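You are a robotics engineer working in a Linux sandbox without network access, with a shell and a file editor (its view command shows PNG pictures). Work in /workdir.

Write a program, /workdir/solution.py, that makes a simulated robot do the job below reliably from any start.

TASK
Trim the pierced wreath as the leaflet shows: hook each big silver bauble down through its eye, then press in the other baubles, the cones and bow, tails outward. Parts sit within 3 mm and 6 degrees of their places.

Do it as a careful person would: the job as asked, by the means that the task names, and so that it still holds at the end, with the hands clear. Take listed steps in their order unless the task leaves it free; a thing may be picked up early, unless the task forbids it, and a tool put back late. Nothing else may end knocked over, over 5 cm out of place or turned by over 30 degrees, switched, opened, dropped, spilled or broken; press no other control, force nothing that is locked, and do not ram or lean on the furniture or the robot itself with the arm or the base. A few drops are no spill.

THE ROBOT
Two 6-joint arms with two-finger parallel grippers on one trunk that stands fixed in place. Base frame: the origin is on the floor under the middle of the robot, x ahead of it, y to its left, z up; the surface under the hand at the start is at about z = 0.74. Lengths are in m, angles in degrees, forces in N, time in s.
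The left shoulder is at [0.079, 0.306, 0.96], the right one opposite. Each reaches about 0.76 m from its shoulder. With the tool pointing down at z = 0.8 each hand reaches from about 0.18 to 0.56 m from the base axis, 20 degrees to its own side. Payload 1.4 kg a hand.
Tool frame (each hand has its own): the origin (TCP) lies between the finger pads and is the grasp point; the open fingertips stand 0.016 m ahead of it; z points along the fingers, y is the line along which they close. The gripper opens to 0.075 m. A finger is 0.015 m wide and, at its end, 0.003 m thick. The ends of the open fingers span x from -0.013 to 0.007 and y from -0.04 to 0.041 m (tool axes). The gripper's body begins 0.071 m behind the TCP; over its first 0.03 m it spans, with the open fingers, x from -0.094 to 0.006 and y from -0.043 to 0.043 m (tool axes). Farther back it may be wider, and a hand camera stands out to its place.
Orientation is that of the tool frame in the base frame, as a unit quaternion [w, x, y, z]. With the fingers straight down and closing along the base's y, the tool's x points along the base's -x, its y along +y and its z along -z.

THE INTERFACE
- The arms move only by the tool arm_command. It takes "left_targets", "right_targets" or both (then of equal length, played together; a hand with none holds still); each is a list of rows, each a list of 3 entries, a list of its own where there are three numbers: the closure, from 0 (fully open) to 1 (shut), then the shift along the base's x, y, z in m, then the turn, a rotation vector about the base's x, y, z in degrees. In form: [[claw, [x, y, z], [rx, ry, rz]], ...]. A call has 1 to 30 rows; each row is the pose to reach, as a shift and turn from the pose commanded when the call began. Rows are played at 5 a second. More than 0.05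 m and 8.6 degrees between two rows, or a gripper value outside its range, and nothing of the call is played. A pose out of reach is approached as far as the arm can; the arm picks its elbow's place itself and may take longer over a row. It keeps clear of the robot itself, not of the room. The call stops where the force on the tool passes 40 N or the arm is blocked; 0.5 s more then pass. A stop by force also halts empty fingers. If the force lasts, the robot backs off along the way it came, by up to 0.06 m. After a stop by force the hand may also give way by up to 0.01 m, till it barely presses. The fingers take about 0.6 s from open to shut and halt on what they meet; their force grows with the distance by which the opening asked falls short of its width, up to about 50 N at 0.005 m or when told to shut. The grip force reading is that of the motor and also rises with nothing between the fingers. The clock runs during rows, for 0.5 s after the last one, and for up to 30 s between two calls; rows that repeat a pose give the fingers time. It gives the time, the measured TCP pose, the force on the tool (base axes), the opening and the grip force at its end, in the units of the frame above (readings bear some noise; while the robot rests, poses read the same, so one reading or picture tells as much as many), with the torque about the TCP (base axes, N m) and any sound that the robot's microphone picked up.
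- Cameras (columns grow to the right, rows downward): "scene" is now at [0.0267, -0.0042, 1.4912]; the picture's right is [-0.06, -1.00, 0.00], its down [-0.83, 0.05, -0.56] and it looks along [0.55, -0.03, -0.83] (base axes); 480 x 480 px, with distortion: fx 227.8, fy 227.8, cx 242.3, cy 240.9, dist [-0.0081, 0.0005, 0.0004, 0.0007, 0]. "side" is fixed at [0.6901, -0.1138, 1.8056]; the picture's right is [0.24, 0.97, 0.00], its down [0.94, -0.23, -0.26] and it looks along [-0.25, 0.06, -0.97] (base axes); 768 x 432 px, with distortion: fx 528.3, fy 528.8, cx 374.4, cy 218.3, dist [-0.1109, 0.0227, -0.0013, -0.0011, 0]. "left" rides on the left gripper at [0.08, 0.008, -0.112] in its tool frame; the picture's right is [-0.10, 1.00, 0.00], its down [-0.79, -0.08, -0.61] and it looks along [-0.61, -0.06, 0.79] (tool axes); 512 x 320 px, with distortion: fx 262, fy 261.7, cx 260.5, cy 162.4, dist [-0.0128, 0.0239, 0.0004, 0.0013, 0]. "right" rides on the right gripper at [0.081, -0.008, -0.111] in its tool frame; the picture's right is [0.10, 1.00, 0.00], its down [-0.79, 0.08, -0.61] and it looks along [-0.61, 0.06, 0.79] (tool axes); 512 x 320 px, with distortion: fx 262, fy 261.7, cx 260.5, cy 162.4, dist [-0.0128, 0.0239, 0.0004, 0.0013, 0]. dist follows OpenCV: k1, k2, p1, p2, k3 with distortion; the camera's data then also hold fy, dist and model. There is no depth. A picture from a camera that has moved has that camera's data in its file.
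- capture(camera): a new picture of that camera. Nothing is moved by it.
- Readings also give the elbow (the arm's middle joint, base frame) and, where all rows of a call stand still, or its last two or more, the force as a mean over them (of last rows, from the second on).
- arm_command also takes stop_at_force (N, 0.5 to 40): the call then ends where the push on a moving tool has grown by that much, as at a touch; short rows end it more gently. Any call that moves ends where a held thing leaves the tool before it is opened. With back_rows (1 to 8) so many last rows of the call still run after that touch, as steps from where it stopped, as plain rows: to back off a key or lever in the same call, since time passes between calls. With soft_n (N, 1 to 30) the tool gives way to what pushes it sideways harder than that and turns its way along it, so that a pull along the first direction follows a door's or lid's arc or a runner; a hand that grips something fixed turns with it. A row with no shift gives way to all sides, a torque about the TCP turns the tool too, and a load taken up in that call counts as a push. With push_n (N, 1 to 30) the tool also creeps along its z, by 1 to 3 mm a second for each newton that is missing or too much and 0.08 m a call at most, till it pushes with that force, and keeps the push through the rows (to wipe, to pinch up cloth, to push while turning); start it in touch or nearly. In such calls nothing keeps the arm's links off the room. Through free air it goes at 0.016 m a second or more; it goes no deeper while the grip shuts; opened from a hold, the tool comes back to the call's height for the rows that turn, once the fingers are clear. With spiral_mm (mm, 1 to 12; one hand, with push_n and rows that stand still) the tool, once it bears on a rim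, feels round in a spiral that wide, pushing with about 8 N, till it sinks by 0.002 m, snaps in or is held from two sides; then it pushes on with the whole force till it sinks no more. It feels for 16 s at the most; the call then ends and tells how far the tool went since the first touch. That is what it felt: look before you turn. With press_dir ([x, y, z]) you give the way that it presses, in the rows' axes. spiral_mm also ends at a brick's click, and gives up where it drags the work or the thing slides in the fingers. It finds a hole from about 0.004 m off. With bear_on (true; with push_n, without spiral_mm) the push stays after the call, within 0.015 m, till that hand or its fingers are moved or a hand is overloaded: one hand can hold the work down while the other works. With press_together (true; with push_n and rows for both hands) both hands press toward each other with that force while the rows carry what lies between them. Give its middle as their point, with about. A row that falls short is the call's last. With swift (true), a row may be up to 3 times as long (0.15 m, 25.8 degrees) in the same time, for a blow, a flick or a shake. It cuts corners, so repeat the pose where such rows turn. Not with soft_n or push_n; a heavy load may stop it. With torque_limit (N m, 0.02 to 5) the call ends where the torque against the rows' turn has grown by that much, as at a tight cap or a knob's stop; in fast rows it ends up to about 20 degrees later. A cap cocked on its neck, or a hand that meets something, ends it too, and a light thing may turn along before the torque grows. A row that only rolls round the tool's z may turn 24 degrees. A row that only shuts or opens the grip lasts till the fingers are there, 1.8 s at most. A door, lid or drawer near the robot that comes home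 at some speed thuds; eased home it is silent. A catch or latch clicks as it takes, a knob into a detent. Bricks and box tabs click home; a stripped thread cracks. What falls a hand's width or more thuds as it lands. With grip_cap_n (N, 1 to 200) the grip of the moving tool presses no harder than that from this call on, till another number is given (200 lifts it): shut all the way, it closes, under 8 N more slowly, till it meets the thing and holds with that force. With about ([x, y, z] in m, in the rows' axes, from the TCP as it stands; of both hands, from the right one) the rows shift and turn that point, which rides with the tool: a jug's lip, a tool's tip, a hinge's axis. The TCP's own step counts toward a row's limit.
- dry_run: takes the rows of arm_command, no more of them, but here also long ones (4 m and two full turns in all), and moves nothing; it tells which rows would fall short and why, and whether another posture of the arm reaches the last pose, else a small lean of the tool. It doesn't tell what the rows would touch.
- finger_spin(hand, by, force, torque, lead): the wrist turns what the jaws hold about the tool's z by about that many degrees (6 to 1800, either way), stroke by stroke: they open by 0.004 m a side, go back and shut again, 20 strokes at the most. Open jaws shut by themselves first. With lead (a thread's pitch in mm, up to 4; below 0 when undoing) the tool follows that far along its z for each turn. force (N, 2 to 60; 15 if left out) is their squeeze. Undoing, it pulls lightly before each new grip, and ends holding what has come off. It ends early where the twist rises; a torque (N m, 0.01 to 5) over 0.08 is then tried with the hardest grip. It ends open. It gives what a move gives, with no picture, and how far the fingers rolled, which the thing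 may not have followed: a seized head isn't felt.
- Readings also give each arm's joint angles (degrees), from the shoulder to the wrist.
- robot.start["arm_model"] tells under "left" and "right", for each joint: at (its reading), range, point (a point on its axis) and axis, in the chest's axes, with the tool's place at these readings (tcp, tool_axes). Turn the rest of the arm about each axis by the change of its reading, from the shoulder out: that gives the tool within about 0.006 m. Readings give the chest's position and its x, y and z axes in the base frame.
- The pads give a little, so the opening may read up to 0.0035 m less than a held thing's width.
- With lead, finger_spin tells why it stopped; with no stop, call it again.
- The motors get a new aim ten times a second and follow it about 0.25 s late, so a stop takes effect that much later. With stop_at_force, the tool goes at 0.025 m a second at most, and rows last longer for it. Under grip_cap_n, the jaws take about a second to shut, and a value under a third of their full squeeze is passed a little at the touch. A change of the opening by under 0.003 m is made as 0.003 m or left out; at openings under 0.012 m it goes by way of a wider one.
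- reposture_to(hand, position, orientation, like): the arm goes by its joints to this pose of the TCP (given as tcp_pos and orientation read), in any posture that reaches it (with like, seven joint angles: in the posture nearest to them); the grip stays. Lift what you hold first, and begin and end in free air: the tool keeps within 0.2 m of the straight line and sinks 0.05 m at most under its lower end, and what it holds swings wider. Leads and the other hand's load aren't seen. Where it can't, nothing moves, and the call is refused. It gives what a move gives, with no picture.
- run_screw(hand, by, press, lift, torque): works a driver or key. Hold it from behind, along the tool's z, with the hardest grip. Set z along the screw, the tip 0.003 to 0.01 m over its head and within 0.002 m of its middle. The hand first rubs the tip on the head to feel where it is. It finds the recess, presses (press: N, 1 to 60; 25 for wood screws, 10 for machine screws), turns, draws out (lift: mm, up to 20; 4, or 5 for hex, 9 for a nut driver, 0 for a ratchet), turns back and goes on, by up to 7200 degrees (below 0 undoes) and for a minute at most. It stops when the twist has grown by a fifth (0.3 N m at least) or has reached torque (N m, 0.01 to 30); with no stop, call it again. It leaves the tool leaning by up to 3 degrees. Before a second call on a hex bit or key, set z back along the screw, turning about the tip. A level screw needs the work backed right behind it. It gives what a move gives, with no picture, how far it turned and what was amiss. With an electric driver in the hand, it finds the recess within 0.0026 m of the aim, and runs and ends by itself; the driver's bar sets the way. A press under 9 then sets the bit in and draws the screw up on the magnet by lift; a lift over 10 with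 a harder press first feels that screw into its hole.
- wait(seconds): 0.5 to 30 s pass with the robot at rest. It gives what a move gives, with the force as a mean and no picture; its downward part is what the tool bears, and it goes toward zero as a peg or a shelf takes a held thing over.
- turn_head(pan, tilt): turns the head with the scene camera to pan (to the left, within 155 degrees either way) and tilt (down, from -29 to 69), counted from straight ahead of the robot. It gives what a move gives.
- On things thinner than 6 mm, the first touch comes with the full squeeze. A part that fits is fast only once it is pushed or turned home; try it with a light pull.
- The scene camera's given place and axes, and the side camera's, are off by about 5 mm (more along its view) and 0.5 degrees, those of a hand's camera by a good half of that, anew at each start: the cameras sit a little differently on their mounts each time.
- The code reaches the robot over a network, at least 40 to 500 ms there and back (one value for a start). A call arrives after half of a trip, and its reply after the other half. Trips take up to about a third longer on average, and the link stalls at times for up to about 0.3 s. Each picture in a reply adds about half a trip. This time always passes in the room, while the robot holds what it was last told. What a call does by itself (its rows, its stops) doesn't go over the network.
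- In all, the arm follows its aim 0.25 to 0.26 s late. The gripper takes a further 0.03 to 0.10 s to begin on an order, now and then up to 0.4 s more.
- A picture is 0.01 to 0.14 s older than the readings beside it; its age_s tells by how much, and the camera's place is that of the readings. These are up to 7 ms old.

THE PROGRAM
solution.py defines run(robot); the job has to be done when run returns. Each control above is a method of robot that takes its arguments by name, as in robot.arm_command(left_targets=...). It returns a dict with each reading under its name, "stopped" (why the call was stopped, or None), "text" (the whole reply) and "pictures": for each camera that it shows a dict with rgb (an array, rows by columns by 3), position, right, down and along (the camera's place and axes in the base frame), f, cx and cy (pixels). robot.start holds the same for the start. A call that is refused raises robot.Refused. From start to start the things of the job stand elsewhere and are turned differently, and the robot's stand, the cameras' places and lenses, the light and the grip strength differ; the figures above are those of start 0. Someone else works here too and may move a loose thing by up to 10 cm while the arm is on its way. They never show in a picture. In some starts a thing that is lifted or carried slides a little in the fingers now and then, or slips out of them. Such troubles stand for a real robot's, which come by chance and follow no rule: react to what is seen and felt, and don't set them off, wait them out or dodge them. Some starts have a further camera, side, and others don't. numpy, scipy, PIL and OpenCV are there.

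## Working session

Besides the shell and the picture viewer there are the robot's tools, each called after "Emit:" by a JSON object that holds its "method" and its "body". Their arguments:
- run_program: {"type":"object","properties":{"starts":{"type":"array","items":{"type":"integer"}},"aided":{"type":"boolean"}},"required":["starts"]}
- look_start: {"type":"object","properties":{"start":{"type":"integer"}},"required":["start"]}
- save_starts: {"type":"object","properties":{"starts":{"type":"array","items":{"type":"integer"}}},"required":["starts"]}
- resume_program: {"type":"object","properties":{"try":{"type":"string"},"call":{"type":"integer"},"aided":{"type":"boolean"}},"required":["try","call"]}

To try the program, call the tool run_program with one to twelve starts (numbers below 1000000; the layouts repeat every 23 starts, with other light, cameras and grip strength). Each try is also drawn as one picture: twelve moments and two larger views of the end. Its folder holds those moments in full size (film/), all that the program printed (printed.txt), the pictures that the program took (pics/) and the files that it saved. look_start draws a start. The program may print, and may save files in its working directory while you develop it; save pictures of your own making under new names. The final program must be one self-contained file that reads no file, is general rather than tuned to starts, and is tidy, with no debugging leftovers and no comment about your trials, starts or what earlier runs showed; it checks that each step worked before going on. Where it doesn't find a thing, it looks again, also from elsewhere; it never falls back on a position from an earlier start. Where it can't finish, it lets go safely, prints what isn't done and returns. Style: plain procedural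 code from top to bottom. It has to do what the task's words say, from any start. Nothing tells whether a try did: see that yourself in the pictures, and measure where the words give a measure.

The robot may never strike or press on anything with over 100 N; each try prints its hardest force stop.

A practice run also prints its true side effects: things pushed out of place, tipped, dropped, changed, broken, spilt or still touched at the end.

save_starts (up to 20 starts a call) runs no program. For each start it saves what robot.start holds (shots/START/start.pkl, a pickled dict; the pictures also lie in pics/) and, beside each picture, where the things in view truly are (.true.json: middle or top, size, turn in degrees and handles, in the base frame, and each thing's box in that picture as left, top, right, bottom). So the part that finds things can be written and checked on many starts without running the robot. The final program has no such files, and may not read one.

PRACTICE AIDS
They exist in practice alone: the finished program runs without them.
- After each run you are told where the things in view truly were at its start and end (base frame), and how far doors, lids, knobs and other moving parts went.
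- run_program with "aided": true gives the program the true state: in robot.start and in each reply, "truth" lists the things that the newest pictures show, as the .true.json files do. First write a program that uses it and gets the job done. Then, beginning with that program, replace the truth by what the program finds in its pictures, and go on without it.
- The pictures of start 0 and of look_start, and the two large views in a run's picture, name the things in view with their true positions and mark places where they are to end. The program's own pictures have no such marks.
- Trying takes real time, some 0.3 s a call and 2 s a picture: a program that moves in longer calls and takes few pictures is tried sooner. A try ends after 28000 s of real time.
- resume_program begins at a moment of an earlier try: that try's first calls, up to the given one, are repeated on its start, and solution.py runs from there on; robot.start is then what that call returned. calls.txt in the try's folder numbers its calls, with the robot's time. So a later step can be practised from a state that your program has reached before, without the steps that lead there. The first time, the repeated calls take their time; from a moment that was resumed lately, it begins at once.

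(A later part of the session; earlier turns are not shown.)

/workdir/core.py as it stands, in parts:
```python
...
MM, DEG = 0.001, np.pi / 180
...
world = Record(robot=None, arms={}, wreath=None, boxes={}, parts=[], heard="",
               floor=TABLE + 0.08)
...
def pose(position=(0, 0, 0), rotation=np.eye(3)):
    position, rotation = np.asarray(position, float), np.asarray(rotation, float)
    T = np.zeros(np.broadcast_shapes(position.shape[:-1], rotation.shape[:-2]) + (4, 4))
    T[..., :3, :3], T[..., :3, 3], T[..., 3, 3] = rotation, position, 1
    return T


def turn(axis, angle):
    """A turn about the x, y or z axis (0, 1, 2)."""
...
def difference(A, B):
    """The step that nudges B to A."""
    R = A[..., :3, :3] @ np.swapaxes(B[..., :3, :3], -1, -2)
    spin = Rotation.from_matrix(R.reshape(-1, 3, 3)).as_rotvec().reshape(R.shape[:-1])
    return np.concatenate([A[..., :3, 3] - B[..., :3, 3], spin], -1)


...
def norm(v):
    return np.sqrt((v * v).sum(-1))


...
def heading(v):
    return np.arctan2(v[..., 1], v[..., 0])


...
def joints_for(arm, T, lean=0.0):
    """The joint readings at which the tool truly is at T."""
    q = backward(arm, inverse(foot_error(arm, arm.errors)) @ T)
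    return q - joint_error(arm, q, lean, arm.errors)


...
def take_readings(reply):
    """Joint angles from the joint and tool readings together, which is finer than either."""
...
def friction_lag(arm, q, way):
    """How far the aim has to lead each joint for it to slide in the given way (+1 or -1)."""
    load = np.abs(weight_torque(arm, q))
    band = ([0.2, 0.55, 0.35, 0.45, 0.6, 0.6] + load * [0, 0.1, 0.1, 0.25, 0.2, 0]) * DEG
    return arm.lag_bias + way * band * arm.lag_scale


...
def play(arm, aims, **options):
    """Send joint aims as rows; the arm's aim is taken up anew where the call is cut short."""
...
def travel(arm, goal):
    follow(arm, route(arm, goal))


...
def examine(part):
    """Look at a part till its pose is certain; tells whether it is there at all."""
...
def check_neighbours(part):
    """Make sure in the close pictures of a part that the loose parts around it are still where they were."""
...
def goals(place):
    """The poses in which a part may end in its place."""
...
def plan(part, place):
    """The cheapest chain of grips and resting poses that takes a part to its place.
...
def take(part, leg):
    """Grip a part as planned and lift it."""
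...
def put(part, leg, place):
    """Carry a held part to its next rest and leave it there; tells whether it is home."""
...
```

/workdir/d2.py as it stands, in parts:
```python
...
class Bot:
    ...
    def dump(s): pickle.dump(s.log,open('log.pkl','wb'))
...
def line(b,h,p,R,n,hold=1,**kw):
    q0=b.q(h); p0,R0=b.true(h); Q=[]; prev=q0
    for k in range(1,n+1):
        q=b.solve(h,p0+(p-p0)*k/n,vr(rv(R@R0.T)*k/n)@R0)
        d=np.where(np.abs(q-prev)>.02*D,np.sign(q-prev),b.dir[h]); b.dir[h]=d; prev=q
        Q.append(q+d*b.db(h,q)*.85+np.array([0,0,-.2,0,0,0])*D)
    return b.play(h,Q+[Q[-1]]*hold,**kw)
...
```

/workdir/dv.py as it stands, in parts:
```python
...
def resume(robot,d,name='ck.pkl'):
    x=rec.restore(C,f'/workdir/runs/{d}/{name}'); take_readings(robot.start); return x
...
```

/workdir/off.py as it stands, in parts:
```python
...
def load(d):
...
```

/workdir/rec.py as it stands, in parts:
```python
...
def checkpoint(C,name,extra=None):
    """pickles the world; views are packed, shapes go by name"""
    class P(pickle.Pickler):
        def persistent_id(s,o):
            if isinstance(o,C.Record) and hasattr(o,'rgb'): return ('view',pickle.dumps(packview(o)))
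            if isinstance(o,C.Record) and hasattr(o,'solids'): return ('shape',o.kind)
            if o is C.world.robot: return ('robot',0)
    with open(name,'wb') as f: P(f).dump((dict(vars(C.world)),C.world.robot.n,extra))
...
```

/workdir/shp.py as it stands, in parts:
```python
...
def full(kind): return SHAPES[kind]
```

```bash
cd /workdir; cat src/i_carry.py; cat dv.py rec.py build.py solution.py; ls runs
```

```text
# ---------------------------------------------------------------- taking and putting

GRIP_FORCE = 35


def take(part, leg):
    """Grip a part as planned and lift it."""
    arm = leg.arm
    hover = joints_for(arm, part.pose @ leg.grip @ pose(-APPROACH * UP))
    make_way(arm, hover)
    set_fingers(arm, leg.width + 2 * PLAY)
    travel(arm, hover)
    view = look(arm)
    fit = fit_part(part, [view], part.pose, spring([1.2 * MM, 1.2 * MM, 0.4 * MM], 0.7 * DEG), (6, 4, 3, 2))
    print("  before the grip", difference(fit.pose, part.pose) * np.repeat([1e3, 1 / DEG], 3), fit.met, fit.expected)  #D
    if fit.met.sum() < 0.35 * fit.expected.sum():
        raise Trouble(f"the {part.kind} part has moved")
    part.pose = settled(part.shape, fit.pose)
    goal, pinch = part.pose @ leg.grip, np.array([0, 0, 0.01])
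    glide(arm, goal @ pose(-0.018 * UP), 0.008)
    steer(arm, goal @ pose(-0.016 * UP), pinch, (MM, MM, 1.5 * MM))
    low = (placed(goal, hand_spheres(leg.width))[:, 2].min() - support(part.pose[None, :3, 3])[0][0]) < 2 * MM
    near = shifted(goal, 2 * MM * UP * low)
    glide(arm, near)
    steer(arm, near, pinch, (MM, MM, MM))
    if low:
        bear(arm, -1.5 * UP, pinch)
    dev_show(arm, "at grip %s" % (miss_at(arm, goal, pinch) * np.repeat([1e3, 1 / DEG], 3)))  #D
    set_fingers(arm, 0, grip_cap_n=GRIP_FORCE)
    off = difference(inverse(tool_of(arm)) @ part.pose, inverse(leg.grip))
    part.holder, part.width, part.place = arm, leg.width, None
    part.in_hand = nudged(inverse(leg.grip), off * [1, 0, not low, 0, 1, 0])
    dev_show(arm, "closed on %.1f" % (leg.width * 1e3))  #D
    check_grip(part)
    if low:
        relax(arm)
    glide(arm, shifted(tool_of(arm), 0.04 * UP), 0.007)
    check_grip(part)


def check_grip(part):
    arm = part.holder
    if not max(part.width - 0.006, 0.0015) < arm.gap < part.width + 0.004:
        part.pose, part.holder = tool_of(arm) @ part.in_hand, None
        raise Trouble(f"the {part.kind} part is not in the hand as it should be")


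def register(view):
    """Set a view's pose right by the wreath in it; gives the correction, or None if the wreath is not made out."""
    camera, _, share = fit_wreath(view, inverse(world.wreath) @ view.pose, (5, 3, 2, 2), (0.4 * MM, 0.06 * DEG))
    correction = world.wreath @ camera @ inverse(view.pose)
    print("  register", view.arm.name, "%.2f" % share, difference(inverse(correction) @ world.wreath, world.wreath) * np.repeat([1e3, 1 / DEG], 3))  #D
    if share < 0.45:
        return None
    view.pose = world.wreath @ camera
    return correction


def watch(part):
    """A picture of a held part from the other hand, across the sight of the holder's own camera."""
    holder, arm = part.holder, other_arm(part.holder)
    T = tool_of(holder) @ part.in_hand
    marks = carry(T, np.linspace(part.shape.marks[0], [0, 0, 0], 5))
    q, cameras = standpoints(arm, marks[1], 0.16, 0.42, 68 * DEG)
    sights, own = unit(marks[1] - cameras[:, :3, 3]), unit(marks[1] - holder.view.pose[:3, 3])
    merit = 4 * norm(np.cross(sights, own)) + 2 * norm(sights[:, :2]) - norm(marks[1] - cameras[:, :3, 3]) / 0.07
    best = np.argsort(-merit)[:150]
    hand = placed(tool_of(holder), hand_spheres(holder.gap) + [0, 0, 0, 0.004])
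    covers = np.vstack([hand, placed(T, part.shape.spheres[part.shape.spheres[:, 3] > 0.01])] + part_spheres())
    shown = [in_sight(eye, marks[:3], covers).mean() + 0.5 * in_sight(eye, marks[3:], hand).mean() for eye in cameras[best, :3, 3]]
    return look_from_best(arm, q[best], merit[best] + 6 * np.array(shown), 0.015)


def measure_in_hand(part, on_wreath):
    """See from both hands how a part sits in the fingers; gives the correction from the arm's frame to the wreath's."""
    arm, correction = part.holder, np.eye(4)
    views = [look(arm)]
    if on_wreath and (correction := register(views[0])) is None:
        raise Trouble("the wreath has moved")
    try:
        views.append(watch(part))
        if not on_wreath or register(views[1]) is None:
            views[1].pose = correction @ views[1].pose
    except Trouble as trouble:
        print(trouble)
    tool = correction @ tool_of(arm)
    T, R = tool @ part.in_hand, np.kron(np.eye(2), tool[:3, :3])
    free = 8 * DEG if part.kind in ("red", "gold") else 2 * DEG
    fit = fit_part(part, views, T, R @ spring([1.5 * MM, 0.4 * MM, 1.5 * MM], [free, 5 * DEG, free]) @ R.T)
    print("  in hand", difference(inverse(tool) @ fit.pose, part.in_hand) * np.repeat([1e3, 1 / DEG], 3), fit.met, fit.expected, dev_truth(part))  #D
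    telling = part.shape.importance == 1
    if fit.met[telling].sum() < 0.5 * fit.expected[telling].sum() or share_met(fit) < 0.45:
        other = fit_any_way(part, views, fit.pose[:3, 3])
        print("  any way", difference(inverse(tool) @ other.pose, part.in_hand) * np.repeat([1e3, 1 / DEG], 3), other.met, other.expected)  #D
        if other.met @ part.shape.importance > fit.met @ part.shape.importance + 10:
            fit = other
    part.in_hand, part.views = inverse(tool) @ fit.pose, views
    dev_mark("hand", part, fit.pose)  #D
    return correction


def depth_of(part, rest):
    """How far a part at rest reaches into the wreath."""
    spheres = placed(rest, part.shape.spheres)
    over_wreath = abs(norm(rest[:2, 3] - world.wreath[:2, 3]) - HOLE_CIRCLE) < 0.025
    return max(WREATH_TOP - (spheres[:, 2] - spheres[:, 3]).min(), 0) * over_wreath


def spun_to_suit(part, rest):
    """A resting pose of a round part, spun about its axis so that the hand turns least."""
    if part.kind in ("red", "gold", "cone"):
        R = rest[:3, :3].T @ (tool_of(part.holder) @ part.in_hand)[:3, :3]
        return rest @ turn(2, np.arctan2(R[1, 0] - R[0, 1], R[0, 0] + R[1, 1]))
    return rest


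def lower(part, rest, correction):
    """Bring a held part down to its rest; tells whether it went in."""
    arm, depth = part.holder, depth_of(part, rest)
    goal = inverse(correction) @ rest @ inverse(part.in_hand)
    tip = carry(part.in_hand, part.shape.marks[:1] * (part.kind != "silver"))[0]
    for rise in (0.009, 0.003):
        above = shifted(goal, (depth + rise) * UP)
        glide(arm, above)
        steer(arm, above, tip, np.array([0.6, 0.6, 1.2]) * (MM if rise < 0.005 and depth else 2 * MM))
    dev_show(arm, "above %s" % (miss_at(arm, above, tip) * np.repeat([1e3, 1 / DEG], 3)))  #D
    glide(arm, shifted(goal, max(depth - 0.008, 0) * UP), 0.003)
    dev_show(arm, "entered %s of %.1f" % (miss_at(arm, goal, tip) * np.repeat([1e3, 1 / DEG], 3), depth * 1e3))  #D
    if depth > 0.008:
        glide(arm, shifted(tool_of(arm), miss_at(arm, goal, tip)[2] * UP), 0.003)
    for force in (1.5, 4, 7):
        bear(arm, -force * UP, tip)
        dev_show(arm, "bears %.1f %s" % (force, miss_at(arm, goal, tip) * np.repeat([1e3, 1 / DEG], 3)))  #D
        if -miss_at(arm, goal, tip)[2] < max(0.45 * depth, 0.004):
            return True
    return False


def press(arm, point):
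    """Press down harder and harder till something snaps home."""
    for force in (8, 14, 20, 26, 32):
        if "snap" not in world.heard:
            bear(arm, -force * UP, point)
            dev_show(arm, "press %d" % force)  #D
    relax(arm)
    return "snap" in world.heard


def let_go(part):
    arm = part.holder
    relax(arm)
    part.pose, part.holder = tool_of(arm) @ part.in_hand, None
    set_fingers(arm, arm.gap + 2 * RELEASE + 0.002)
    glide(arm, tool_of(arm) @ pose(-APPROACH * UP), 0.007)


def put(part, leg, place):
    """Carry a held part to its next rest and leave it there; tells whether it is home."""
    arm = part.holder
    for _ in range(4):
        depth = depth_of(part, leg.rest)
        hover = joints_for(arm, shifted(leg.rest, (depth + 0.016) * UP) @ inverse(part.in_hand))
        make_way(arm, hover)
        travel(arm, hover)
        check_grip(part)
        before = part.in_hand
        correction = measure_in_hand(part, depth > 0)
        leg.rest = spun_to_suit(part, leg.rest)
        if norm(difference(inverse(correction) @ leg.rest, tool_of(arm) @ part.in_hand)[3:]) < 5 * DEG:
            break
        leg = plan(part, place) or leg
    world.heard = ""
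    if not lower(part, leg.rest, correction):
        relax(arm)
        glide(arm, shifted(tool_of(arm), 0.016 * UP))
        raise Trouble(f"the {part.kind} part does not go in")
    home = leg.home and (part.kind == "silver" or press(arm, carry(part.in_hand, part.shape.marks[:1])[0]))
    print("  left at", difference(correction @ tool_of(arm) @ part.in_hand, leg.rest) * np.repeat([1e3, 1 / DEG], 3))  #D
    let_go(part)
    part.pose = leg.rest
    return home
# helpers for the physical tests
import sys,time,pickle; sys.path.insert(0,'/workdir')
import core as C, rec
from core import *
np.set_printoptions(precision=2,suppress=True,linewidth=200)
KIND={'big eyed bauble':'silver','beaded wreath hook':'hook','capless red bauble':'red','capless gold bauble':'gold','stemmed pine cone':'cone','velvet bow':'bow'}
N=dict(silver=3,hook=3,red=3,gold=3,cone=2,bow=1)
def setup():
    start_arms()
    for a in world.arms.values(): park(a)
    find_leaflet(glance_at_wreath())
    for k in range(3):
        try: V=calibrate(); break
        except Trouble as t:
            print(t)
            for a in world.arms.values(): park(a)
    S=[look()]
    for a in world.arms.values():
        s=survey(a); S+=s; park(a); find_board(a.name,S[0],s)
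    world.floor=TABLE; V=S[1:]
    for k in N:
        c,m=likely_centres(SHAPES[k],V); F=[]
        for p,x in list(zip(c,m))[:N[k]+4]:
            part=new_part(k,pose(p)); W=best_views(V,p)
            if W: f=search_part(part,W,p); part.pose=f.pose; F.append((share_met(f)+x*.5,part))
        got=[]
        for x,p in sorted(F,key=lambda r:-r[0]):
            if len(got)<N[k] and all(norm(p.pose[:3,3]-o.pose[:3,3])>.02 for o in got): got.append(p); print(k,p.pose[:3,3]*1e3,'%.2f'%x)
        world.parts+=got
    take_readings(world.robot.wait(seconds=.5))
    rec.checkpoint(C,'ck.pkl',S); print('calls',world.robot.n)
def resume(robot,d,name='ck.pkl'):
    x=rec.restore(C,f'/workdir/runs/{d}/{name}'); take_readings(robot.start); return x
def tr(kind,p):
    T=[t for t in world.robot.truth or [] if KIND.get(t['name'])==kind]
    if not T: return None
    t=min(T,key=lambda t:norm(np.array(t['centre'])-p)); return t['centre'],round(t['yaw'],1),t['tilt']
def inspect(part,arms,n=3):
    part.views=[]
    for k in range(n): look_closely(part,arms)
    f=search_part(part,part.views,part.pose[:3,3]); part.pose=f.pose
    print('seen',part.kind,part.pose[:3,3]*1e3,'z',part.pose[:3,2],'x',part.pose[:3,0],f.met,f.expected,tr(part.kind,part.pose[:3,3]))
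def nearest(kind,p): return min((x for x in world.parts if x.kind==kind),key=lambda x:norm(x.pose[:2,3]-p[:2]))
def show(arm,t=''):
    print(t,'tool',tool_of(arm)[:3,3]*1e3,'F',arm.force,'lag',(arm.aim-arm.q)/DEG,'gap %.1f'%(arm.gap*1e3),arm.grip_force,world.heard.replace('None','').split()); world.heard=''
# development wrapper: records every call and reply
import pickle,time,cv2,copy,numpy as np
class Rec:
    def __init__(s,robot): s.robot=robot; s.start=robot.start; s.Refused=robot.Refused; s.log=[]; s.truth=robot.start.get('truth'); s.n=0; s.last=robot.start; s.clock=0
    def __getattr__(s,name):
        f=getattr(s.robot,name)
        def g(**kw):
            s.n+=1; r=f(**kw)
            if r.get('truth'): s.truth=r['truth']
            s.last=r; s.clock=r.get('clock',s.clock)
            return r
        return g
def packview(v):
    d={k:x for k,x in vars(v).items() if k not in('rgb','free','arm') and isinstance(x,(np.ndarray,float,int,str))}
    d['gains']=v.arm.gains if v.arm else np.ones(3,np.float32); d['rgb']=cv2.imencode('.png',np.clip(v.rgb/d['gains']-11.5,0,255).astype(np.uint8))[1]; d['free']=cv2.imencode('.png',v.free.astype(np.uint8))[1]; d['arm']=v.arm.name if v.arm else None
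    return d
def unpackview(d,C):
    v=C.Record(**d); v.cues={}; v.rgb=(cv2.imdecode(d['rgb'],1).astype(np.float32)+12)*d.get('gains',np.float32(1)); v.free=cv2.imdecode(d['free'],0).astype(np.float32); v.arm=C.world.arms.get(d['arm']); return v
def checkpoint(C,name,extra=None):
    """pickles the world; views are packed, shapes go by name"""
    class P(pickle.Pickler):
        def persistent_id(s,o):
            if isinstance(o,C.Record) and hasattr(o,'rgb'): return ('view',pickle.dumps(packview(o)))
            if isinstance(o,C.Record) and hasattr(o,'solids'): return ('shape',o.kind)
            if o is C.world.robot: return ('robot',0)
    with open(name,'wb') as f: P(f).dump((dict(vars(C.world)),C.world.robot.n,extra))
def restore(C,name):
    views=[]
    class U(pickle.Unpickler):
        def persistent_load(s,k):
            if k[0]=='shape': return C.SHAPES[k[1]]
            if k[0]=='robot': return C.world.robot
            d=pickle.loads(k[1]); v=unpackview(d,C); views.append((v,d['arm'])); return v
    w,n,extra=U(open(name,'rb')).load()
    vars(C.world).update(w)
    for v,a in views: v.arm=C.world.arms.get(a)
    if C.world.robot is not None: C.world.robot.n=n
    return extra
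import glob,sys
def source(): return ''.join(open(f).read() for f in sorted(glob.glob('/workdir/src/[a-z]_*.py')))
DEV='''

np.set_printoptions(precision=2,suppress=True,linewidth=200)
KIND={'big eyed bauble':'silver','beaded wreath hook':'hook','capless red bauble':'red','capless gold bauble':'gold','stemmed pine cone':'cone','velvet bow':'bow'}
def dev_truth(part):
    T=[t for t in getattr(world.robot,'truth',None) or [] if KIND.get(t['name'])==part.kind]
    if not T: return ''
    t=min(T,key=lambda t:norm(np.array(t['centre'])-part.pose[:3,3])); return 'TRUE',t['centre'],round(t['yaw'],1),t['tilt']
def dev_show(arm,t=''):
    print('  ',t,'t=%.0f n=%d'%(world.robot.clock,world.robot.n),'tool',tool_of(arm)[:3,3]*1e3,'F',arm.force,'gap %.1f'%(arm.gap*1e3),world.heard.replace('None','').split())
def dev_mark(name,part,T):
    ims=[]
    for v in part.views:
        u=project(v,T[None,:3,3])[0]; r=.055/norm(T[:3,3]-v.pose[:3,3])*v.focal[0]; k=130/r; M=np.array([[k,0,130-k*u[0]],[0,k,130-k*u[1]]])
        c=cv2.warpAffine((255*np.clip((v.rgb-12)/255,0,1)**.8*(.7+.3*v.free[...,None])).astype(np.uint8),M,(260,260),flags=cv2.INTER_CUBIC)
        p,n,_=outline(part.shape,v,T)
        for x in project(v,carry(T,p))@M[:,:2].T+M[:,2]: cv2.circle(c,tuple(np.round(x*16).astype(int)),8,(0,255,0),-1,cv2.LINE_AA,4)
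        ims.append(c)
    cv2.imwrite('m_%04d_%s_%s.png'%(world.robot.n,name,part.kind),np.hstack(ims)[:,:,::-1])
'''
if __name__=='__main__':
    open('/workdir/core.py','w').write(source()+DEV)
    if 'final' in sys.argv: open('/workdir/solution.py','w').write(''.join(l for l in source().splitlines(True) if not l.rstrip().endswith('#D')))
import sys; sys.path.insert(0,'/workdir')
from dv import *
DOWN=turn(1,np.pi)
def run(robot):
    world.robot=rec.Rec(robot); resume(robot,'016_start10')
    a=world.arms['right']
    b=nearest('bow',np.zeros(2)); inspect(b,[a])
    set_fingers(a,0)
    B=b.pose
    for x,y,yaw in ((-8,0,0),(-8,13,0),(-10,20,0),(-10,30,0),(25,17,0),(36,24,0),(25,0,0),(-26,0,90),(8,0,90)):
        R=turn(2,yaw*DEG)@DOWN
        p=carry(B,np.array([[x,y,0]])*MM)[0]
        T=lambda z: pose([p[0],p[1],z+.016])@R
        follow(a,[joints_for(a,T(.81))]); steer(a,T(.795)); glide(a,T(.766)); z1=tool_of(a)[2,3]-.016
        bear(a,-2*UP,np.zeros(3)); z2=tool_of(a)[2,3]-.016
        print(x,y,yaw,'tip z rel bow %.1f %.1f'%((z1-B[2,3])*1e3,(z2-B[2,3])*1e3),'xy',carry(inverse(B),tool_of(a)[None,:3,3])[0,:2]*1e3)
        relax(a); glide(a,T(.81),.01)
    look(a); print(tr('bow',B[:3,3]))
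    # grips on the knot
    for name,yaw,gap,zt in (('y',0,.026,-.004),('x',90,.034,-.003)):
        R=turn(2,yaw*DEG)@DOWN; p=carry(B,np.array([[-8,0,0]])*MM)[0]
        T=lambda z: pose([p[0],p[1],z+.016])@R
        set_fingers(a,gap); follow(a,[joints_for(a,T(.81))]); steer(a,T(.795)); glide(a,T(B[2,3]+zt)); bear(a,-1*UP,np.zeros(3)); relax(a)
        print(name,'tip z rel %.1f'%((tool_of(a)[2,3]-.016-B[2,3])*1e3)); look(a)
        set_fingers(a,0,grip_cap_n=30); show(a,'closed'); look(a); print(tr('bow',B[:3,3]))
        set_fingers(a,gap); glide(a,T(.81),.01)
002_start1
004_start0
005_start0
005_start5
006_start22
007_start17
007_start4
007_start8
008_start17
009_start17
010_start17
011_start17
012_start17
013_start3
014_start11
014_start13
014_start14
014_start20
014_start3
014_start6
015_start1
015_start10
015_start12
015_start2
015_start20
015_start5
015_start7
015_start9
016_start10
016_start13
017_start10
018_start10
```

```bash
cd /workdir; ls runs/016_start10 runs/016_start10/film start0/pics shots/10 shots/10/pics; cat shots/10/pics/000_scene.true.json | python3 -c "
import json,sys
d=json.load(sys.stdin)
for t in (d if isinstance(d,list) else d.get('things',d)): print(t)
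" | cut -c1-330
```

```text
runs/016_start10:
calls.txt
ck.pkl
film
film.png
pics
printed.txt
solution.py

runs/016_start10/film:
00_0s.png
01_8s.png
02_29s.png
03_57s.png
04_79s.png
05_97s.png
06_110s.png
07_139s.png
08_159s.png
09_190s.png
10_217s.png
11_248s.png

shots/10:
pics
start.pkl

shots/10/pics:
000_left.json
000_left.png
000_left.true.json
000_right.json
000_right.png
000_right.true.json
000_scene.json
000_scene.png
000_scene.true.json
000_side.json
000_side.png
000_side.true.json

start0/pics:
000_left.json
000_left.png
000_right.json
000_right.png
000_scene.json
000_scene.png
000_side.json
000_side.png
{'name': 'pierced wreath', 'centre': [0.417, -0.063, 0.756], 'size': [0.333, 0.332, 0.033], 'yaw': -90.0, 'tilt': 0, 'foot_top_z': [0.74, 0.773], 'box': [189, 214, 285, 300]}
{'name': 'big eyed bauble', 'centre': [0.296, 0.26, 0.786], 'size': [0.057, 0.057, 0.076], 'yaw': -149.0, 'tilt': 114, 'foot_top_z': [0.745, 0.828], 'box': [127, 286, 148, 308]}
{'name': 'big eyed bauble', 'centre': [0.371, 0.26, 0.786], 'size': [0.057, 0.057, 0.076], 'yaw': -149.0, 'tilt': 114, 'foot_top_z': [0.745, 0.828], 'box': [130, 264, 149, 284]}
{'name': 'big eyed bauble', 'centre': [0.446, 0.26, 0.786], 'size': [0.057, 0.057, 0.076], 'yaw': -149.0, 'tilt': 114, 'foot_top_z': [0.745, 0.828], 'box': [131, 243, 151, 262]}
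{'name': 'beaded wreath hook', 'centre': [0.546, 0.141, 0.744], 'size': [0.014, 0.017, 0.044], 'yaw': -157.0, 'tilt': 90, 'foot_top_z': [0.733, 0.755]}
{'name': 'capless red bauble', 'centre': [0.33, -0.448, 0.758], 'size': [0.042, 0.042, 0.053], 'yaw': 75.0, 'tilt': 58, 'foot_top_z': [0.726, 0.79], 'box': [346, 253, 361, 266]}
{'name': 'capless gold bauble', 'centre': [0.275, -0.185, 0.758], 'size': [0.042, 0.042, 0.053], 'yaw': -66.0, 'tilt': 58, 'foot_top_z': [0.72, 0.796], 'box': [273, 280, 289, 293]}
{'name': 'beaded wreath hook', 'centre': [0.248, 0.147, 0.744], 'size': [0.014, 0.017, 0.044], 'yaw': 88.0, 'tilt': 90, 'foot_top_z': [0.733, 0.755], 'box': [174, 304, 181, 319]}
{'name': 'capless red bauble', 'centre': [0.342, -0.316, 0.782], 'size': [0.042, 0.042, 0.053], 'yaw': -90.0, 'tilt': 0, 'foot_top_z': [0.756, 0.809], 'box': [310, 252, 323, 265]}
{'name': 'capless gold bauble', 'centre': [0.342, -0.388, 0.782], 'size': [0.042, 0.042, 0.053], 'yaw': -90.0, 'tilt': 0, 'foot_top_z': [0.756, 0.809], 'box': [331, 249, 345, 262]}
{'name': 'beaded wreath hook', 'centre': [0.416, 0.325, 0.744], 'size': [0.014, 0.017, 0.044], 'yaw': -105.0, 'tilt': 90, 'foot_top_z': [0.733, 0.755], 'box': [120, 265, 129, 276]}
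{'name': 'capless red bauble', 'centre': [0.404, -0.316, 0.782], 'size': [0.042, 0.042, 0.053], 'yaw': -90.0, 'tilt': 0, 'foot_top_z': [0.756, 0.809], 'box': [305, 236, 315, 248]}
{'name': 'capless gold bauble', 'centre': [0.61, -0.351, 0.758], 'size': [0.042, 0.042, 0.053], 'yaw': 12.0, 'tilt': 58, 'foot_top_z': [0.726, 0.79], 'box': [298, 196, 308, 207]}
{'name': 'stemmed pine cone', 'centre': [0.521, -0.471, 0.753], 'size': [0.027, 0.026, 0.06], 'yaw': -102.0, 'tilt': 90, 'foot_top_z': [0.74, 0.766]}
{'name': 'stemmed pine cone', 'centre': [0.432, -0.488, 0.753], 'size': [0.027, 0.026, 0.06], 'yaw': 72.0, 'tilt': 90, 'foot_top_z': [0.74, 0.766]}
{'name': 'velvet bow', 'centre': [0.51, -0.352, 0.77], 'size': [0.078, 0.073, 0.045], 'yaw': -90.0, 'tilt': 0, 'foot_top_z': [0.748, 0.793], 'box': [298, 210, 308, 226]}
```

View /workdir/start0/pics/000_side.png

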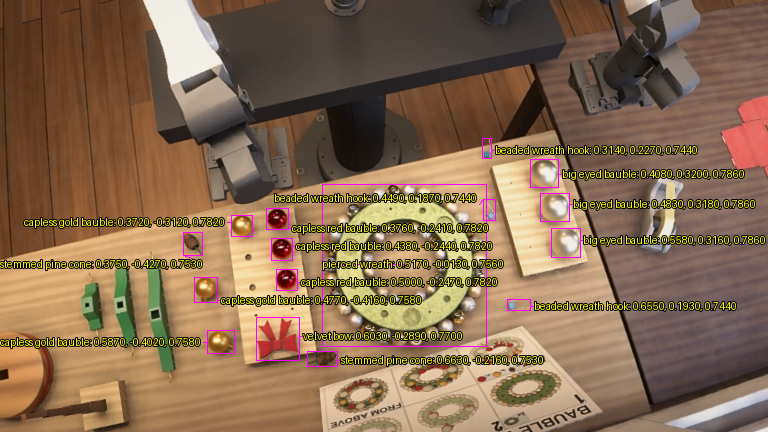

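```bash
cd /workdir; python3 build.py; cat > solution.py <<'EOF'
import sys; sys.path.insert(0,'/workdir')
from dv import *
def run(robot):
    world.robot=rec.Rec(robot); resume(robot,'016_start10')
    for p in world.parts: p.failures=0
    for place in (0,1,2):
        goal=goals(place)[0]
        part=min((p for p in world.parts if p.kind=='silver' and p.place is None),key=lambda p:norm(p.pose[:3,3]-goal[:3,3]))
        print('PLACE',place,goal[:3,3]*1e3,heading(goal[:3,0])/DEG)
        print(examine(part)); check_neighbours(part)
        leg=plan(part,place); take(part,leg); home=put(part,leg,place)
        part.place=place
        examine(part)
        print('result',difference(part.pose,goal)*np.repeat([1e3,1/DEG],3))
        take_readings(world.robot.wait(seconds=.5)); rec.checkpoint(C,'ck%d.pkl'%place); print('calls',world.robot.n,world.robot.clock)
EOF
```

```text
(no output)
```

Emit:
{"method": "resume_program", "body": {"try": "016_start10", "call": 107, "aided": true}}

```text
start 10: the program crashed; ended at 407 s after 97 calls; force stops 0; side effects: wr large2 is still touched; wr large2 does not stay where it was left; picture: runs/019_start10/film.png
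truly, at the start (base frame, m): pierced wreath middle [0.417, -0.063, 0.756], turned -90.0 degrees; big eyed bauble middle [0.296, 0.26, 0.786], turned -149.0 degrees; big eyed bauble middle [0.371, 0.26, 0.786], turned -149.0 degrees; big eyed bauble middle [0.446, 0.26, 0.786], turned -149.0 degrees; beaded wreath hook middle [0.546, 0.141, 0.744], turned -157.0 degrees; capless red bauble middle [0.33, -0.448, 0.758], turned 75.0 degrees; capless gold bauble middle [0.275, -0.185, 0.758], turned -66.0 degrees; beaded wreath hook middle [0.248, 0.147, 0.744], turned 88.0 degrees; capless red bauble middle [0.342, -0.316, 0.782], turned -90.0 degrees; capless gold bauble middle [0.342, -0.388, 0.782], turned -90.0 degrees; beaded wreath hook middle [0.416, 0.325, 0.744], turned -105.0 degrees; capless red bauble middle [0.404, -0.316, 0.782], turned -90.0 degrees; capless gold bauble middle [0.61, -0.351, 0.758], turned 12.0 degrees; stemmed pine cone middle [0.521, -0.471, 0.753], turned -102.0 degrees; stemmed pine cone middle [0.432, -0.488, 0.753], turned 72.0 degrees; velvet bow middle [0.51, -0.352, 0.77], turned -90.0 degrees
truly, at the end (base frame, m): pierced wreath middle [0.417, -0.063, 0.756], turned -90.0 degrees; big eyed bauble middle [0.372, 0.038, 0.789], turned 105.0 degrees; big eyed bauble middle [0.372, -0.164, 0.788], turned 71.0 degrees; big eyed bauble middle [0.532, -0.079, 0.829], turned -179.0 degrees; beaded wreath hook middle [0.546, 0.141, 0.744], turned -157.0 degrees; capless red bauble middle [0.33, -0.448, 0.758], turned 75.0 degrees; capless gold bauble middle [0.275, -0.185, 0.758], turned -66.0 degrees; beaded wreath hook middle [0.248, 0.147, 0.744], turned 88.0 degrees; capless red bauble middle [0.342, -0.316, 0.782],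 turned -90.0 degrees; capless gold bauble middle [0.342, -0.388, 0.782], turned -90.0 degrees; beaded wreath hook middle [0.416, 0.325, 0.744], turned -105.0 degrees; capless red bauble middle [0.404, -0.316, 0.782], turned -90.0 degrees; capless gold bauble middle [0.61, -0.351, 0.758], turned 12.0 degrees; stemmed pine cone middle [0.521, -0.471, 0.753], turned -102.0 degrees; stemmed pine cone middle [0.432, -0.488, 0.753], turned 72.0 degrees; velvet bow middle [0.51, -0.352, 0.77], turned -90.0 degrees
[200.  13.  29.] [231.  14.  35.] ('TRUE', [0.296, 0.26, 0.786], -149.0, 114)
True
  plan cost 2.04 rounds 1 edges 42836 home True
  before the grip [ 0.64 -0.1  -0.1  -0.22 -0.22 -0.12] [61.  7. 16.] [75.  9. 18.]
   at grip [-0.52  0.3   0.07 -0.13  0.11 -0.02] t=345 n=165 tool [301.29 251.55 799.76] F [0.6 0.5 3. ] gap 65.5 []
   closed on 56.9 t=347 n=166 tool [300.98 251.39 799.07] F [-0.4  2.1  4.1] gap 55.6 []
  register left 0.88 [-0.27  0.32 -0.23  0.01  0.02  0.01]
the right arm has no place to look from
  in hand [-0.24 -0.17  0.01  0.01 -0.31 -0.05] [44.  0.  0.] [52.  0.  0.] ('TRUE', [0.446, 0.26, 0.786], -149.0, 114)
   above [ 0.29 -0.4  -0.13 -0.12 -0.21 -0.01] t=365 n=177 tool [363.75  35.02 809.45] F [-5.9  4.4  0. ] gap 55.6 []
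   entered [-2.66  2.04 -3.95  0.48  0.47  0.08] of 6.3 t=366 n=178 tool [366.6   32.66 803.98] F [0.1 0.8 2.8] gap 55.6 []
   bears 1.5 [-3.18  3.05 -3.49  0.55  0.69  0.15] t=368 n=179 tool [367.09  31.66 803.52] F [-2.1  2.3  1.4] gap 55.6 []
  left at [ 3.18 -3.05  3.49 -0.55 -0.69 -0.15]
  examine silver [363.69  33.2  791.25] z [-0.04  0.02  1.  ] [133.  12.  42.] [149.  27.  42.] ('TRUE', [0.372, 0.038, 0.789], 105.0, 112)
result [-0.06 -0.09 -0.15 -1.25 -2.33 -7.27]
calls 187 379.3
PLACE 2 [527.79 -80.44 791.41] 91.91366422272539
  examine silver [451.87 251.42 789.25] z [ 0.01 -0.01  1.  ] [134.  31.  42.] [149.  32.  44.] ('TRUE', [0.446, 0.26, 0.786], -149.0, 114)
True
  plan cost 2.25 rounds 1 edges 19185 home True
  before the grip [ 0.35 -0.23  0.24 -0.23 -0.08  0.35] [73. 14. 24.] [75. 17. 24.]
   at grip [-0.75  0.21 -0.44 -0.1   0.31 -0.29] t=400 n=200 tool [448.4  251.59 797.67] F [-3.4  0.4  1.1] gap 65.7 []
   closed on 56.9 t=402 n=201 tool [448.1  251.94 797.18] F [-6.1  2.   1.4] gap 55.5 []
  register left 0.03 [-0.03 -0.2   0.05 -0.01 -0.   -0.01]
Traceback (most recent call last):
  File "solution.py", line 11, in run
    leg=plan(part,place); take(part,leg); home=put(part,leg,place)
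                                               ~~~^^^^^^^^^^^^^^^^
  File "/workdir/core.py", line 1802, in put
    correction = measure_in_hand(part, depth > 0)
  File "/workdir/core.py", line 1714, in measure_in_hand
    raise Trouble("the wreath has moved")
core.Trouble: the wreath has moved
```

```bash
cd /workdir; cat runs/019_start10/printed.txt | head -40; ls runs/019_start10 runs/019_start10/pics | tail -50
```

```text
PLACE 0 [ 363.04 -163.59  791.41] -19.101335766523775
  examine silver [376.81 251.5  790.63] z [ 0.01 -0.    1.  ] [131.  25.  25.] [150.  30.  31.] ('TRUE', [0.371, 0.26, 0.786], -149.0, 114)
True
  plan cost 2.16 rounds 1 edges 51400 home True
  before the grip [ 0.09 -0.44 -0.06 -0.04 -0.11 -0.17] [70. 15. 20.] [75. 16. 21.]
   at grip [-0.74 -0.11  0.58  0.05  0.1  -0.05] t=276 n=124 tool [376.75 250.25 797.09] F [-0.3 -1.1  1.7] gap 66.0 []
   closed on 56.9 t=277 n=125 tool [376.84 250.42 797.02] F [-1.  -1.3  2.7] gap 55.5 []
  register left 0.81 [-0.08 -0.91  0.06 -0.06  0.    0.  ]
  register right 0.83 [ 0.14  0.17  0.02 -0.01 -0.02  0.  ]
  in hand [-0.06 -0.4   0.07 -0.39  0.28 -0.38] [86. 28. 43.] [88. 35. 44.] ('TRUE', [0.446, 0.26, 0.786], -149.0, 114)
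   above [-0.35  0.18 -1.82  0.24  0.01 -0.06] t=306 n=142 tool [ 363.04 -164.    809.2 ] F [-1.4  1.4  2. ] gap 55.5 []
   entered [ 0.4   0.11 -0.11 -0.22 -0.03  0.31] of 6.3 t=308 n=143 tool [ 362.3  -163.98  798.2 ] F [ 0.6 -1.   3. ] gap 55.5 []
   bears 1.5 [-0.09  0.3   0.07 -0.31  0.05  0.28] t=309 n=144 tool [ 362.77 -164.18  798.02] F [-4.5  6.4  1.1] gap 55.5 []
  left at [ 0.09 -0.3  -0.07  0.31 -0.05 -0.28]
  examine silver [ 362.78 -163.4   791.52] z [-0.02  0.    1.  ] [130.  16.  33.] [151.  18.  38.] ('TRUE', [0.372, -0.164, 0.788], 71.0, 113)
result [-0.27  0.18  0.11 -0.03 -1.09 -2.52]
calls 152 320.6
PLACE 1 [363.75  33.3  791.41] 18.613664229171015
  examine silver [301.27 251.54 789.75] z [ 0.01 -0.02  1.  ] [138.   0.   7.] [160.   0.  12.] ('TRUE', [0.296, 0.26, 0.786], -149.0, 114)
  examine silver [300.99 251.53 790.32] z [-0.   -0.02  1.  ] [200.  13.  29.] [231.  14.  35.] ('TRUE', [0.296, 0.26, 0.786], -149.0, 114)
True
  plan cost 2.04 rounds 1 edges 42836 home True
  before the grip [ 0.64 -0.1  -0.1  -0.22 -0.22 -0.12] [61.  7. 16.] [75.  9. 18.]
   at grip [-0.52  0.3   0.07 -0.13  0.11 -0.02] t=345 n=165 tool [301.29 251.55 799.76] F [0.6 0.5 3. ] gap 65.5 []
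   closed on 56.9 t=347 n=166 tool [300.98 251.39 799.07] F [-0.4  2.1  4.1] gap 55.6 []
  register left 0.88 [-0.27  0.32 -0.23  0.01  0.02  0.01]
the right arm has no place to look from
  in hand [-0.24 -0.17  0.01  0.01 -0.31 -0.05] [44.  0.  0.] [52.  0.  0.] ('TRUE', [0.446, 0.26, 0.786], -149.0, 114)
   above [ 0.29 -0.4  -0.13 -0.12 -0.21 -0.01] t=365 n=177 tool [363.75  35.02 809.45] F [-5.9  4.4  0. ] gap 55.6 []
   entered [-2.66  2.04 -3.95  0.48  0.47  0.08] of 6.3 t=366 n=178 tool [366.6   32.66 803.98] F [0.1 0.8 2.8] gap 55.6 []
   bears 1.5 [-3.18  3.05 -3.49  0.55  0.69  0.15] t=368 n=179 tool [367.09  31.66 803.52] F [-2.1  2.3  1.4] gap 55.6 []
  left at [ 3.18 -3.05  3.49 -0.55 -0.69 -0.15]
  examine silver [363.69  33.2  791.25] z [-0.04  0.02  1.  ] [133.  12.  42.] [149.  27.  42.] ('TRUE', [0.372, 0.038, 0.789], 105.0, 112)
result [-0.06 -0.09 -0.15 -1.25 -2.33 -7.27]
calls 187 379.3
PLACE 2 [527.79 -80.44 791.41] 91.91366422272539
  examine silver [451.87 251.42 789.25] z [ 0.01 -0.01  1.  ] [134.  31.  42.] [149.  32.  44.] ('TRUE', [0.446, 0.26, 0.786], -149.0, 114)
True
  plan cost 2.25 rounds 1 edges 19185 home True
  before the grip [ 0.35 -0.23  0.24 -0.23 -0.08  0.35] [73. 14. 24.] [75. 17. 24.]
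runs/019_start10:
calls.txt
ck0.pkl
ck1.pkl
film
film.png
m_0130_hand_silver.png
m_0169_hand_silver.png
pics
printed.txt
solution.py

runs/019_start10/pics:
138_left.json
138_left.png
140_left.json
140_left.png
144_left.json
144_left.png
159_left.json
159_left.png
161_right.json
161_right.png
182_left.json
182_left.png
184_left.json
184_left.png
188_left.json
188_left.png
190_left.json
190_left.png
192_left.json
192_left.png
195_left.json
195_left.png
204_left.json
204_left.png
220_left.json
220_left.png
222_left.json
222_left.png
226_left.json
226_left.png
228_left.json
228_left.png
231_left.json
231_left.png
242_left.json
242_left.png
```

View /workdir/runs/019_start10/film.png

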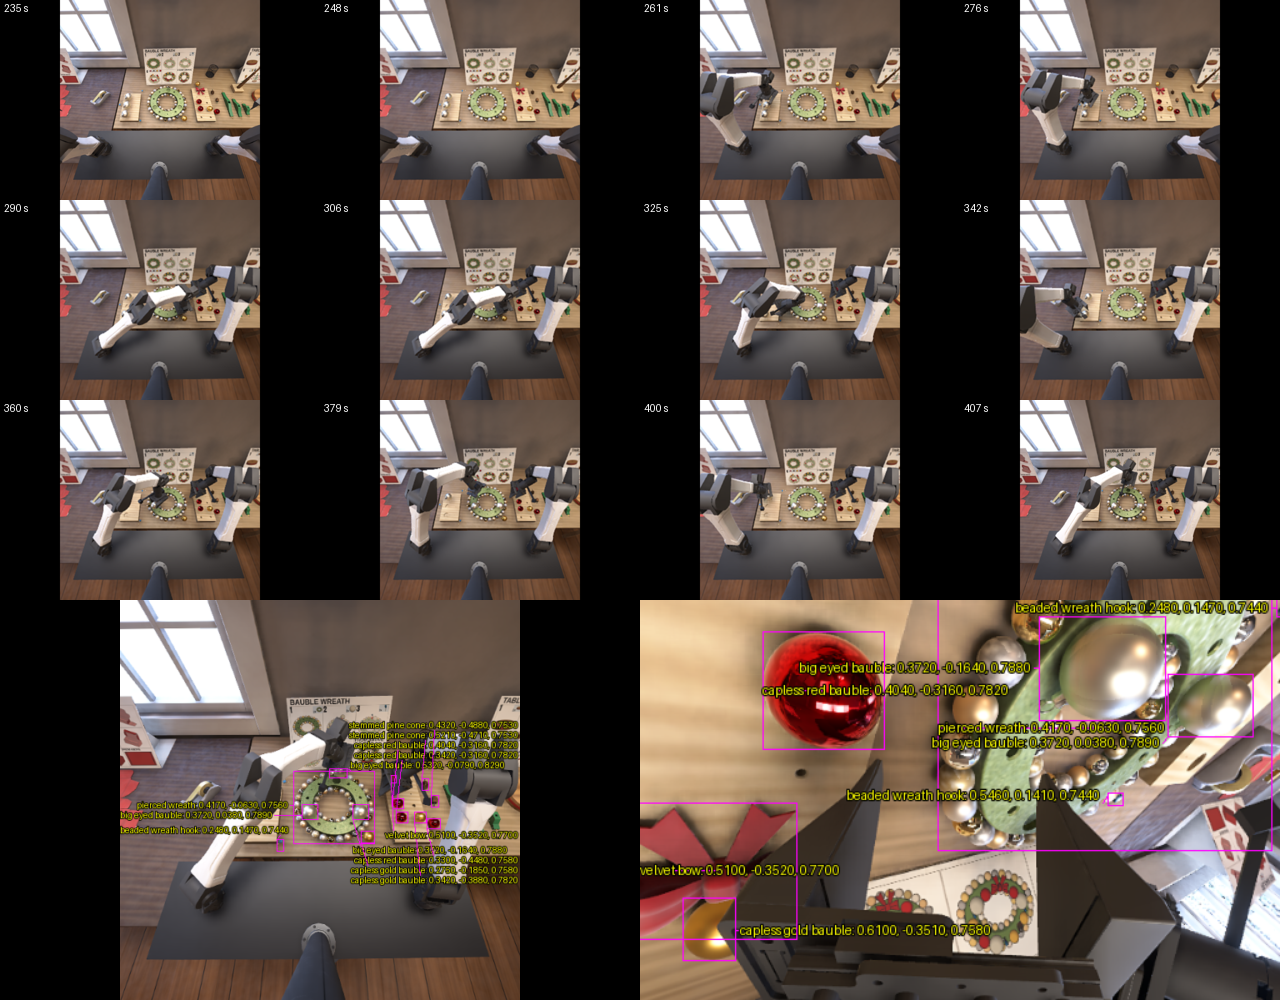

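```bash
cd /workdir; sed -n 1,3p runs/019_start10/calls.txt | cut -c1-400; wc -l runs/019_start10/calls.txt; tail -45 runs/019_start10/calls.txt | cut -c1-260; cat fr.py | head -60
```

```text
1 2.8 s arm_command
2 5.6 s arm_command
3 6.7 s turn_head
204 runs/019_start10/calls.txt
160 338.8 s arm_command
161 338.8 s capture
162 340.6 s arm_command
163 342.0 s arm_command
164 343.3 s arm_command
165 345.1 s arm_command
166 346.8 s arm_command
167 349.2 s arm_command
168 353.2 s arm_command
169 353.2 s capture
170 354.7 s arm_command
171 356.1 s arm_command
172 357.6 s arm_command
173 359.0 s arm_command
174 360.3 s arm_command
175 361.9 s arm_command
176 363.2 s arm_command
177 364.6 s arm_command
178 366.4 s arm_command
179 367.7 s arm_command
180 369.1 s arm_command
181 370.6 s arm_command
182 373.2 s arm_command
183 374.9 s arm_command
184 374.9 s capture
185 378.0 s arm_command
186 378.0 s capture
187 379.3 s wait
188 382.8 s arm_command
189 382.8 s capture
190 386.5 s arm_command
191 386.6 s capture
192 388.7 s arm_command
193 390.5 s arm_command
194 390.5 s capture
195 392.5 s arm_command
196 393.9 s arm_command
197 395.9 s arm_command
198 397.3 s arm_command
199 398.6 s arm_command
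200 400.0 s arm_command
201 401.9 s arm_command
202 404.2 s arm_command
203 407.2 s arm_command
204 407.2 s capture
from lib import *; from kin import *
from wm5 import frames,grav
np.set_printoptions(precision=2,suppress=True,linewidth=200)
def jac(h,q):
    A,O,C=frames(h,q); p,R=fk(h,q); return np.vstack([np.cross(A,p-O).T,A.T])
for f in('005_start0','005_start5','007_start4','007_start8','007_start17'):
    log=pickle.load(open(f'runs/{f}/log.pkl','rb'))
    log=[l[-4:] for l in log if not(isinstance(l[0],str) and l[0]=='pic')]
    for h in SIDE:
        E=[];T=[];M=[];Gs=[];H=[];prev=None
        for qc,r,n,hold in log:
            q=ik(h,*pose(r,h))
            if prev is not None and np.abs(qc[h]-pc).max()>0:
                E.append((qc[h]-q)/D); T.append(jac(h,q).T@np.r_[r[h+'_wrist_force'],r[h+'_ft_torque']]); M.append((q-prev)/D); Gs.append(grav(h,q));H.append(hold)
            prev=q;pc=qc[h]
        E,T,M,Gs,H=map(np.array,(E,T,M,Gs,H))
        kp=[];out=[]
        for j in range(6):
            A=np.c_[E[:,j]*D,np.ones(len(E))]; kp.append(np.linalg.lstsq(A,T[:,j],rcond=None)[0][0])
            m=(np.abs(M[:,j])>.3)&((H>0)|(H.max()==0)); sg=np.sign(M[m,j]); g=Gs[m,j]
            A=np.c_[sg,np.ones(m.sum())] if j not in(1,2) else np.c_[sg,np.ones(m.sum()),sg*(np.abs(g)-5)/5]
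            x=np.linalg.lstsq(A,E[m,j],rcond=None)[0]; out.append(str(x)+'~%.2f'%np.std(E[m,j]-A@x))
        print(f,h,'kp',np.array(kp),' '.join(out))
```

View /workdir/runs/019_start10/pics/242_left.png

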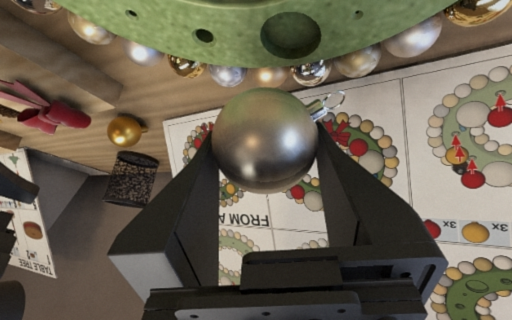

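```bash
cd /workdir; cat > solution.py <<'EOF'
import sys; sys.path.insert(0,'/workdir')
from dv import *
def run(robot):
    world.robot=rec.Rec(robot); resume(robot,'016_start10')
    a=world.arms['left']; L=[]
    for p,tilt in (([.36,.03,.87],0),([.55,.1,.88],-35)):
        T=pose(p)@turn(2,heading(np.array(p)-a.shoulder))@turn(1,np.pi+tilt*DEG)
        travel(a,joints_for(a,T)); q0=a.q.copy(); print('q',q0/DEG,'way',a.way,'lag',(a.aim-a.q)/DEG,'model',friction_lag(a,a.q,1)/DEG,friction_lag(a,a.q,-1)/DEG)
        aim=a.aim.copy(); rows=[]
        for s,n,d in ((1,12,.25),(-1,16,.25),(1,22,.12),(-1,8,.5)):
            for k in range(n):
                aim=aim+s*d*DEG; play(a,[aim]*4); rows.append(np.r_[a.aim-q0,a.q-q0]/DEG)
        L.append((np.array(rows),friction_lag(a,a.q,1)/DEG,friction_lag(a,a.q,-1)/DEG))
    pickle.dump(L,open('hy.pkl','wb'))
EOF
```

```text
(no output)
```

Emit:
{"method": "resume_program", "body": {"try": "016_start10", "call": 107}}

```text
start 10: the program ran to its end; ended at 412 s after 118 calls; force stops 0; side effects: none; picture: runs/020_start10/film.png
truly, at the start (base frame, m): pierced wreath middle [0.417, -0.063, 0.756], turned -90.0 degrees; big eyed bauble middle [0.296, 0.26, 0.786], turned -149.0 degrees; big eyed bauble middle [0.371, 0.26, 0.786], turned -149.0 degrees; big eyed bauble middle [0.446, 0.26, 0.786], turned -149.0 degrees; beaded wreath hook middle [0.546, 0.141, 0.744], turned -157.0 degrees; capless red bauble middle [0.33, -0.448, 0.758], turned 75.0 degrees; capless gold bauble middle [0.275, -0.185, 0.758], turned -66.0 degrees; beaded wreath hook middle [0.248, 0.147, 0.744], turned 88.0 degrees; capless red bauble middle [0.342, -0.316, 0.782], turned -90.0 degrees; capless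 gold bauble middle [0.342, -0.388, 0.782], turned -90.0 degrees; beaded wreath hook middle [0.416, 0.325, 0.744], turned -105.0 degrees; capless red bauble middle [0.404, -0.316, 0.782], turned -90.0 degrees; capless gold bauble middle [0.61, -0.351, 0.758], turned 12.0 degrees; stemmed pine cone middle [0.521, -0.471, 0.753], turned -102.0 degrees; stemmed pine cone middle [0.432, -0.488, 0.753], turned 72.0 degrees; velvet bow middle [0.51, -0.352, 0.77], turned -90.0 degrees
truly, at the end (base frame, m): pierced wreath middle [0.417, -0.063, 0.756], turned -90.0 degrees; big eyed bauble middle [0.296, 0.26, 0.786], turned -149.0 degrees; big eyed bauble middle [0.371, 0.26, 0.786], turned -149.0 degrees; big eyed bauble middle [0.446, 0.26, 0.786], turned -149.0 degrees; beaded wreath hook middle [0.546, 0.141, 0.744], turned -157.0 degrees; capless red bauble middle [0.33, -0.448, 0.758], turned 75.0 degrees; capless gold bauble middle [0.275, -0.185, 0.758], turned -66.0 degrees; beaded wreath hook middle [0.248, 0.147, 0.744], turned 88.0 degrees; capless red bauble middle [0.342, -0.316, 0.782], turned -90.0 degrees; capless gold bauble middle [0.342, -0.388, 0.782], turned -90.0 degrees; beaded wreath hook middle [0.416, 0.325, 0.744], turned -105.0 degrees; capless red bauble middle [0.404, -0.316, 0.782], turned -90.0 degrees; capless gold bauble middle [0.61, -0.351, 0.758], turned 12.0 degrees; stemmed pine cone middle [0.521, -0.471, 0.753], turned -102.0 degrees; stemmed pine cone middle [0.432, -0.488, 0.753], turned 72.0 degrees; velvet bow middle [0.51, -0.352, 0.77], turned -90.0 degrees
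q [-40.99  45.56  65.99  71.55  -1.69  -3.99] way [-1.  1. -1. -1. -1. -1.] lag [ 0.12  1.1  -0.91 -0.48  0.17  0.24] model [0.44 1.19 0.54 0.68 0.76 0.62] [-0.14 -1.14 -1.14 -0.46 -0.92 -0.66]
q [-20.86  41.73  76.16  30.53  -0.59  -2.28] way [ 1. -1.  1. -1.  1.  1.] lag [-0.11 -1.59  0.    0.06  0.63  0.76] model [0.35 1.26 0.48 0.84 0.72 0.65] [-0.2  -1.34 -1.23 -0.47 -0.93 -0.65]
```

```bash
cd /workdir; cat > t11.py <<'EOF'
import pickle,numpy as np,cv2
L=pickle.load(open('runs/020_start10/hy.pkl','rb'))
W=250; im=np.full((2*W,6*W,3),255,np.uint8)
for i,(R,hi,lo) in enumerate(L):
    for j in range(6):
        x=R[:,j]; y=R[:,j]-R[:,6+j]
        f=lambda x,y:(int(j*W+W/2+x*32),int(i*W+W/2-y*70))
        for v in(-1,0,1): cv2.line(im,f(-3.5,v),f(3.5,v),(220,220,220))
        for v in(hi[j],lo[j]): cv2.line(im,f(-3.5,v),f(3.5,v),(0,200,0))
        for k in range(1,len(x)):
            c=[(255,0,0),(0,0,255),(200,0,200),(0,120,200)][int(np.searchsorted([12,28,50],k,'right'))]
            cv2.line(im,f(x[k-1],y[k-1]),f(x[k],y[k]),c); cv2.circle(im,f(x[k],y[k]),2,c,-1)
cv2.imwrite('v/hy.png',im)
EOF
python3 t11.py
```

```text
(no output)
```

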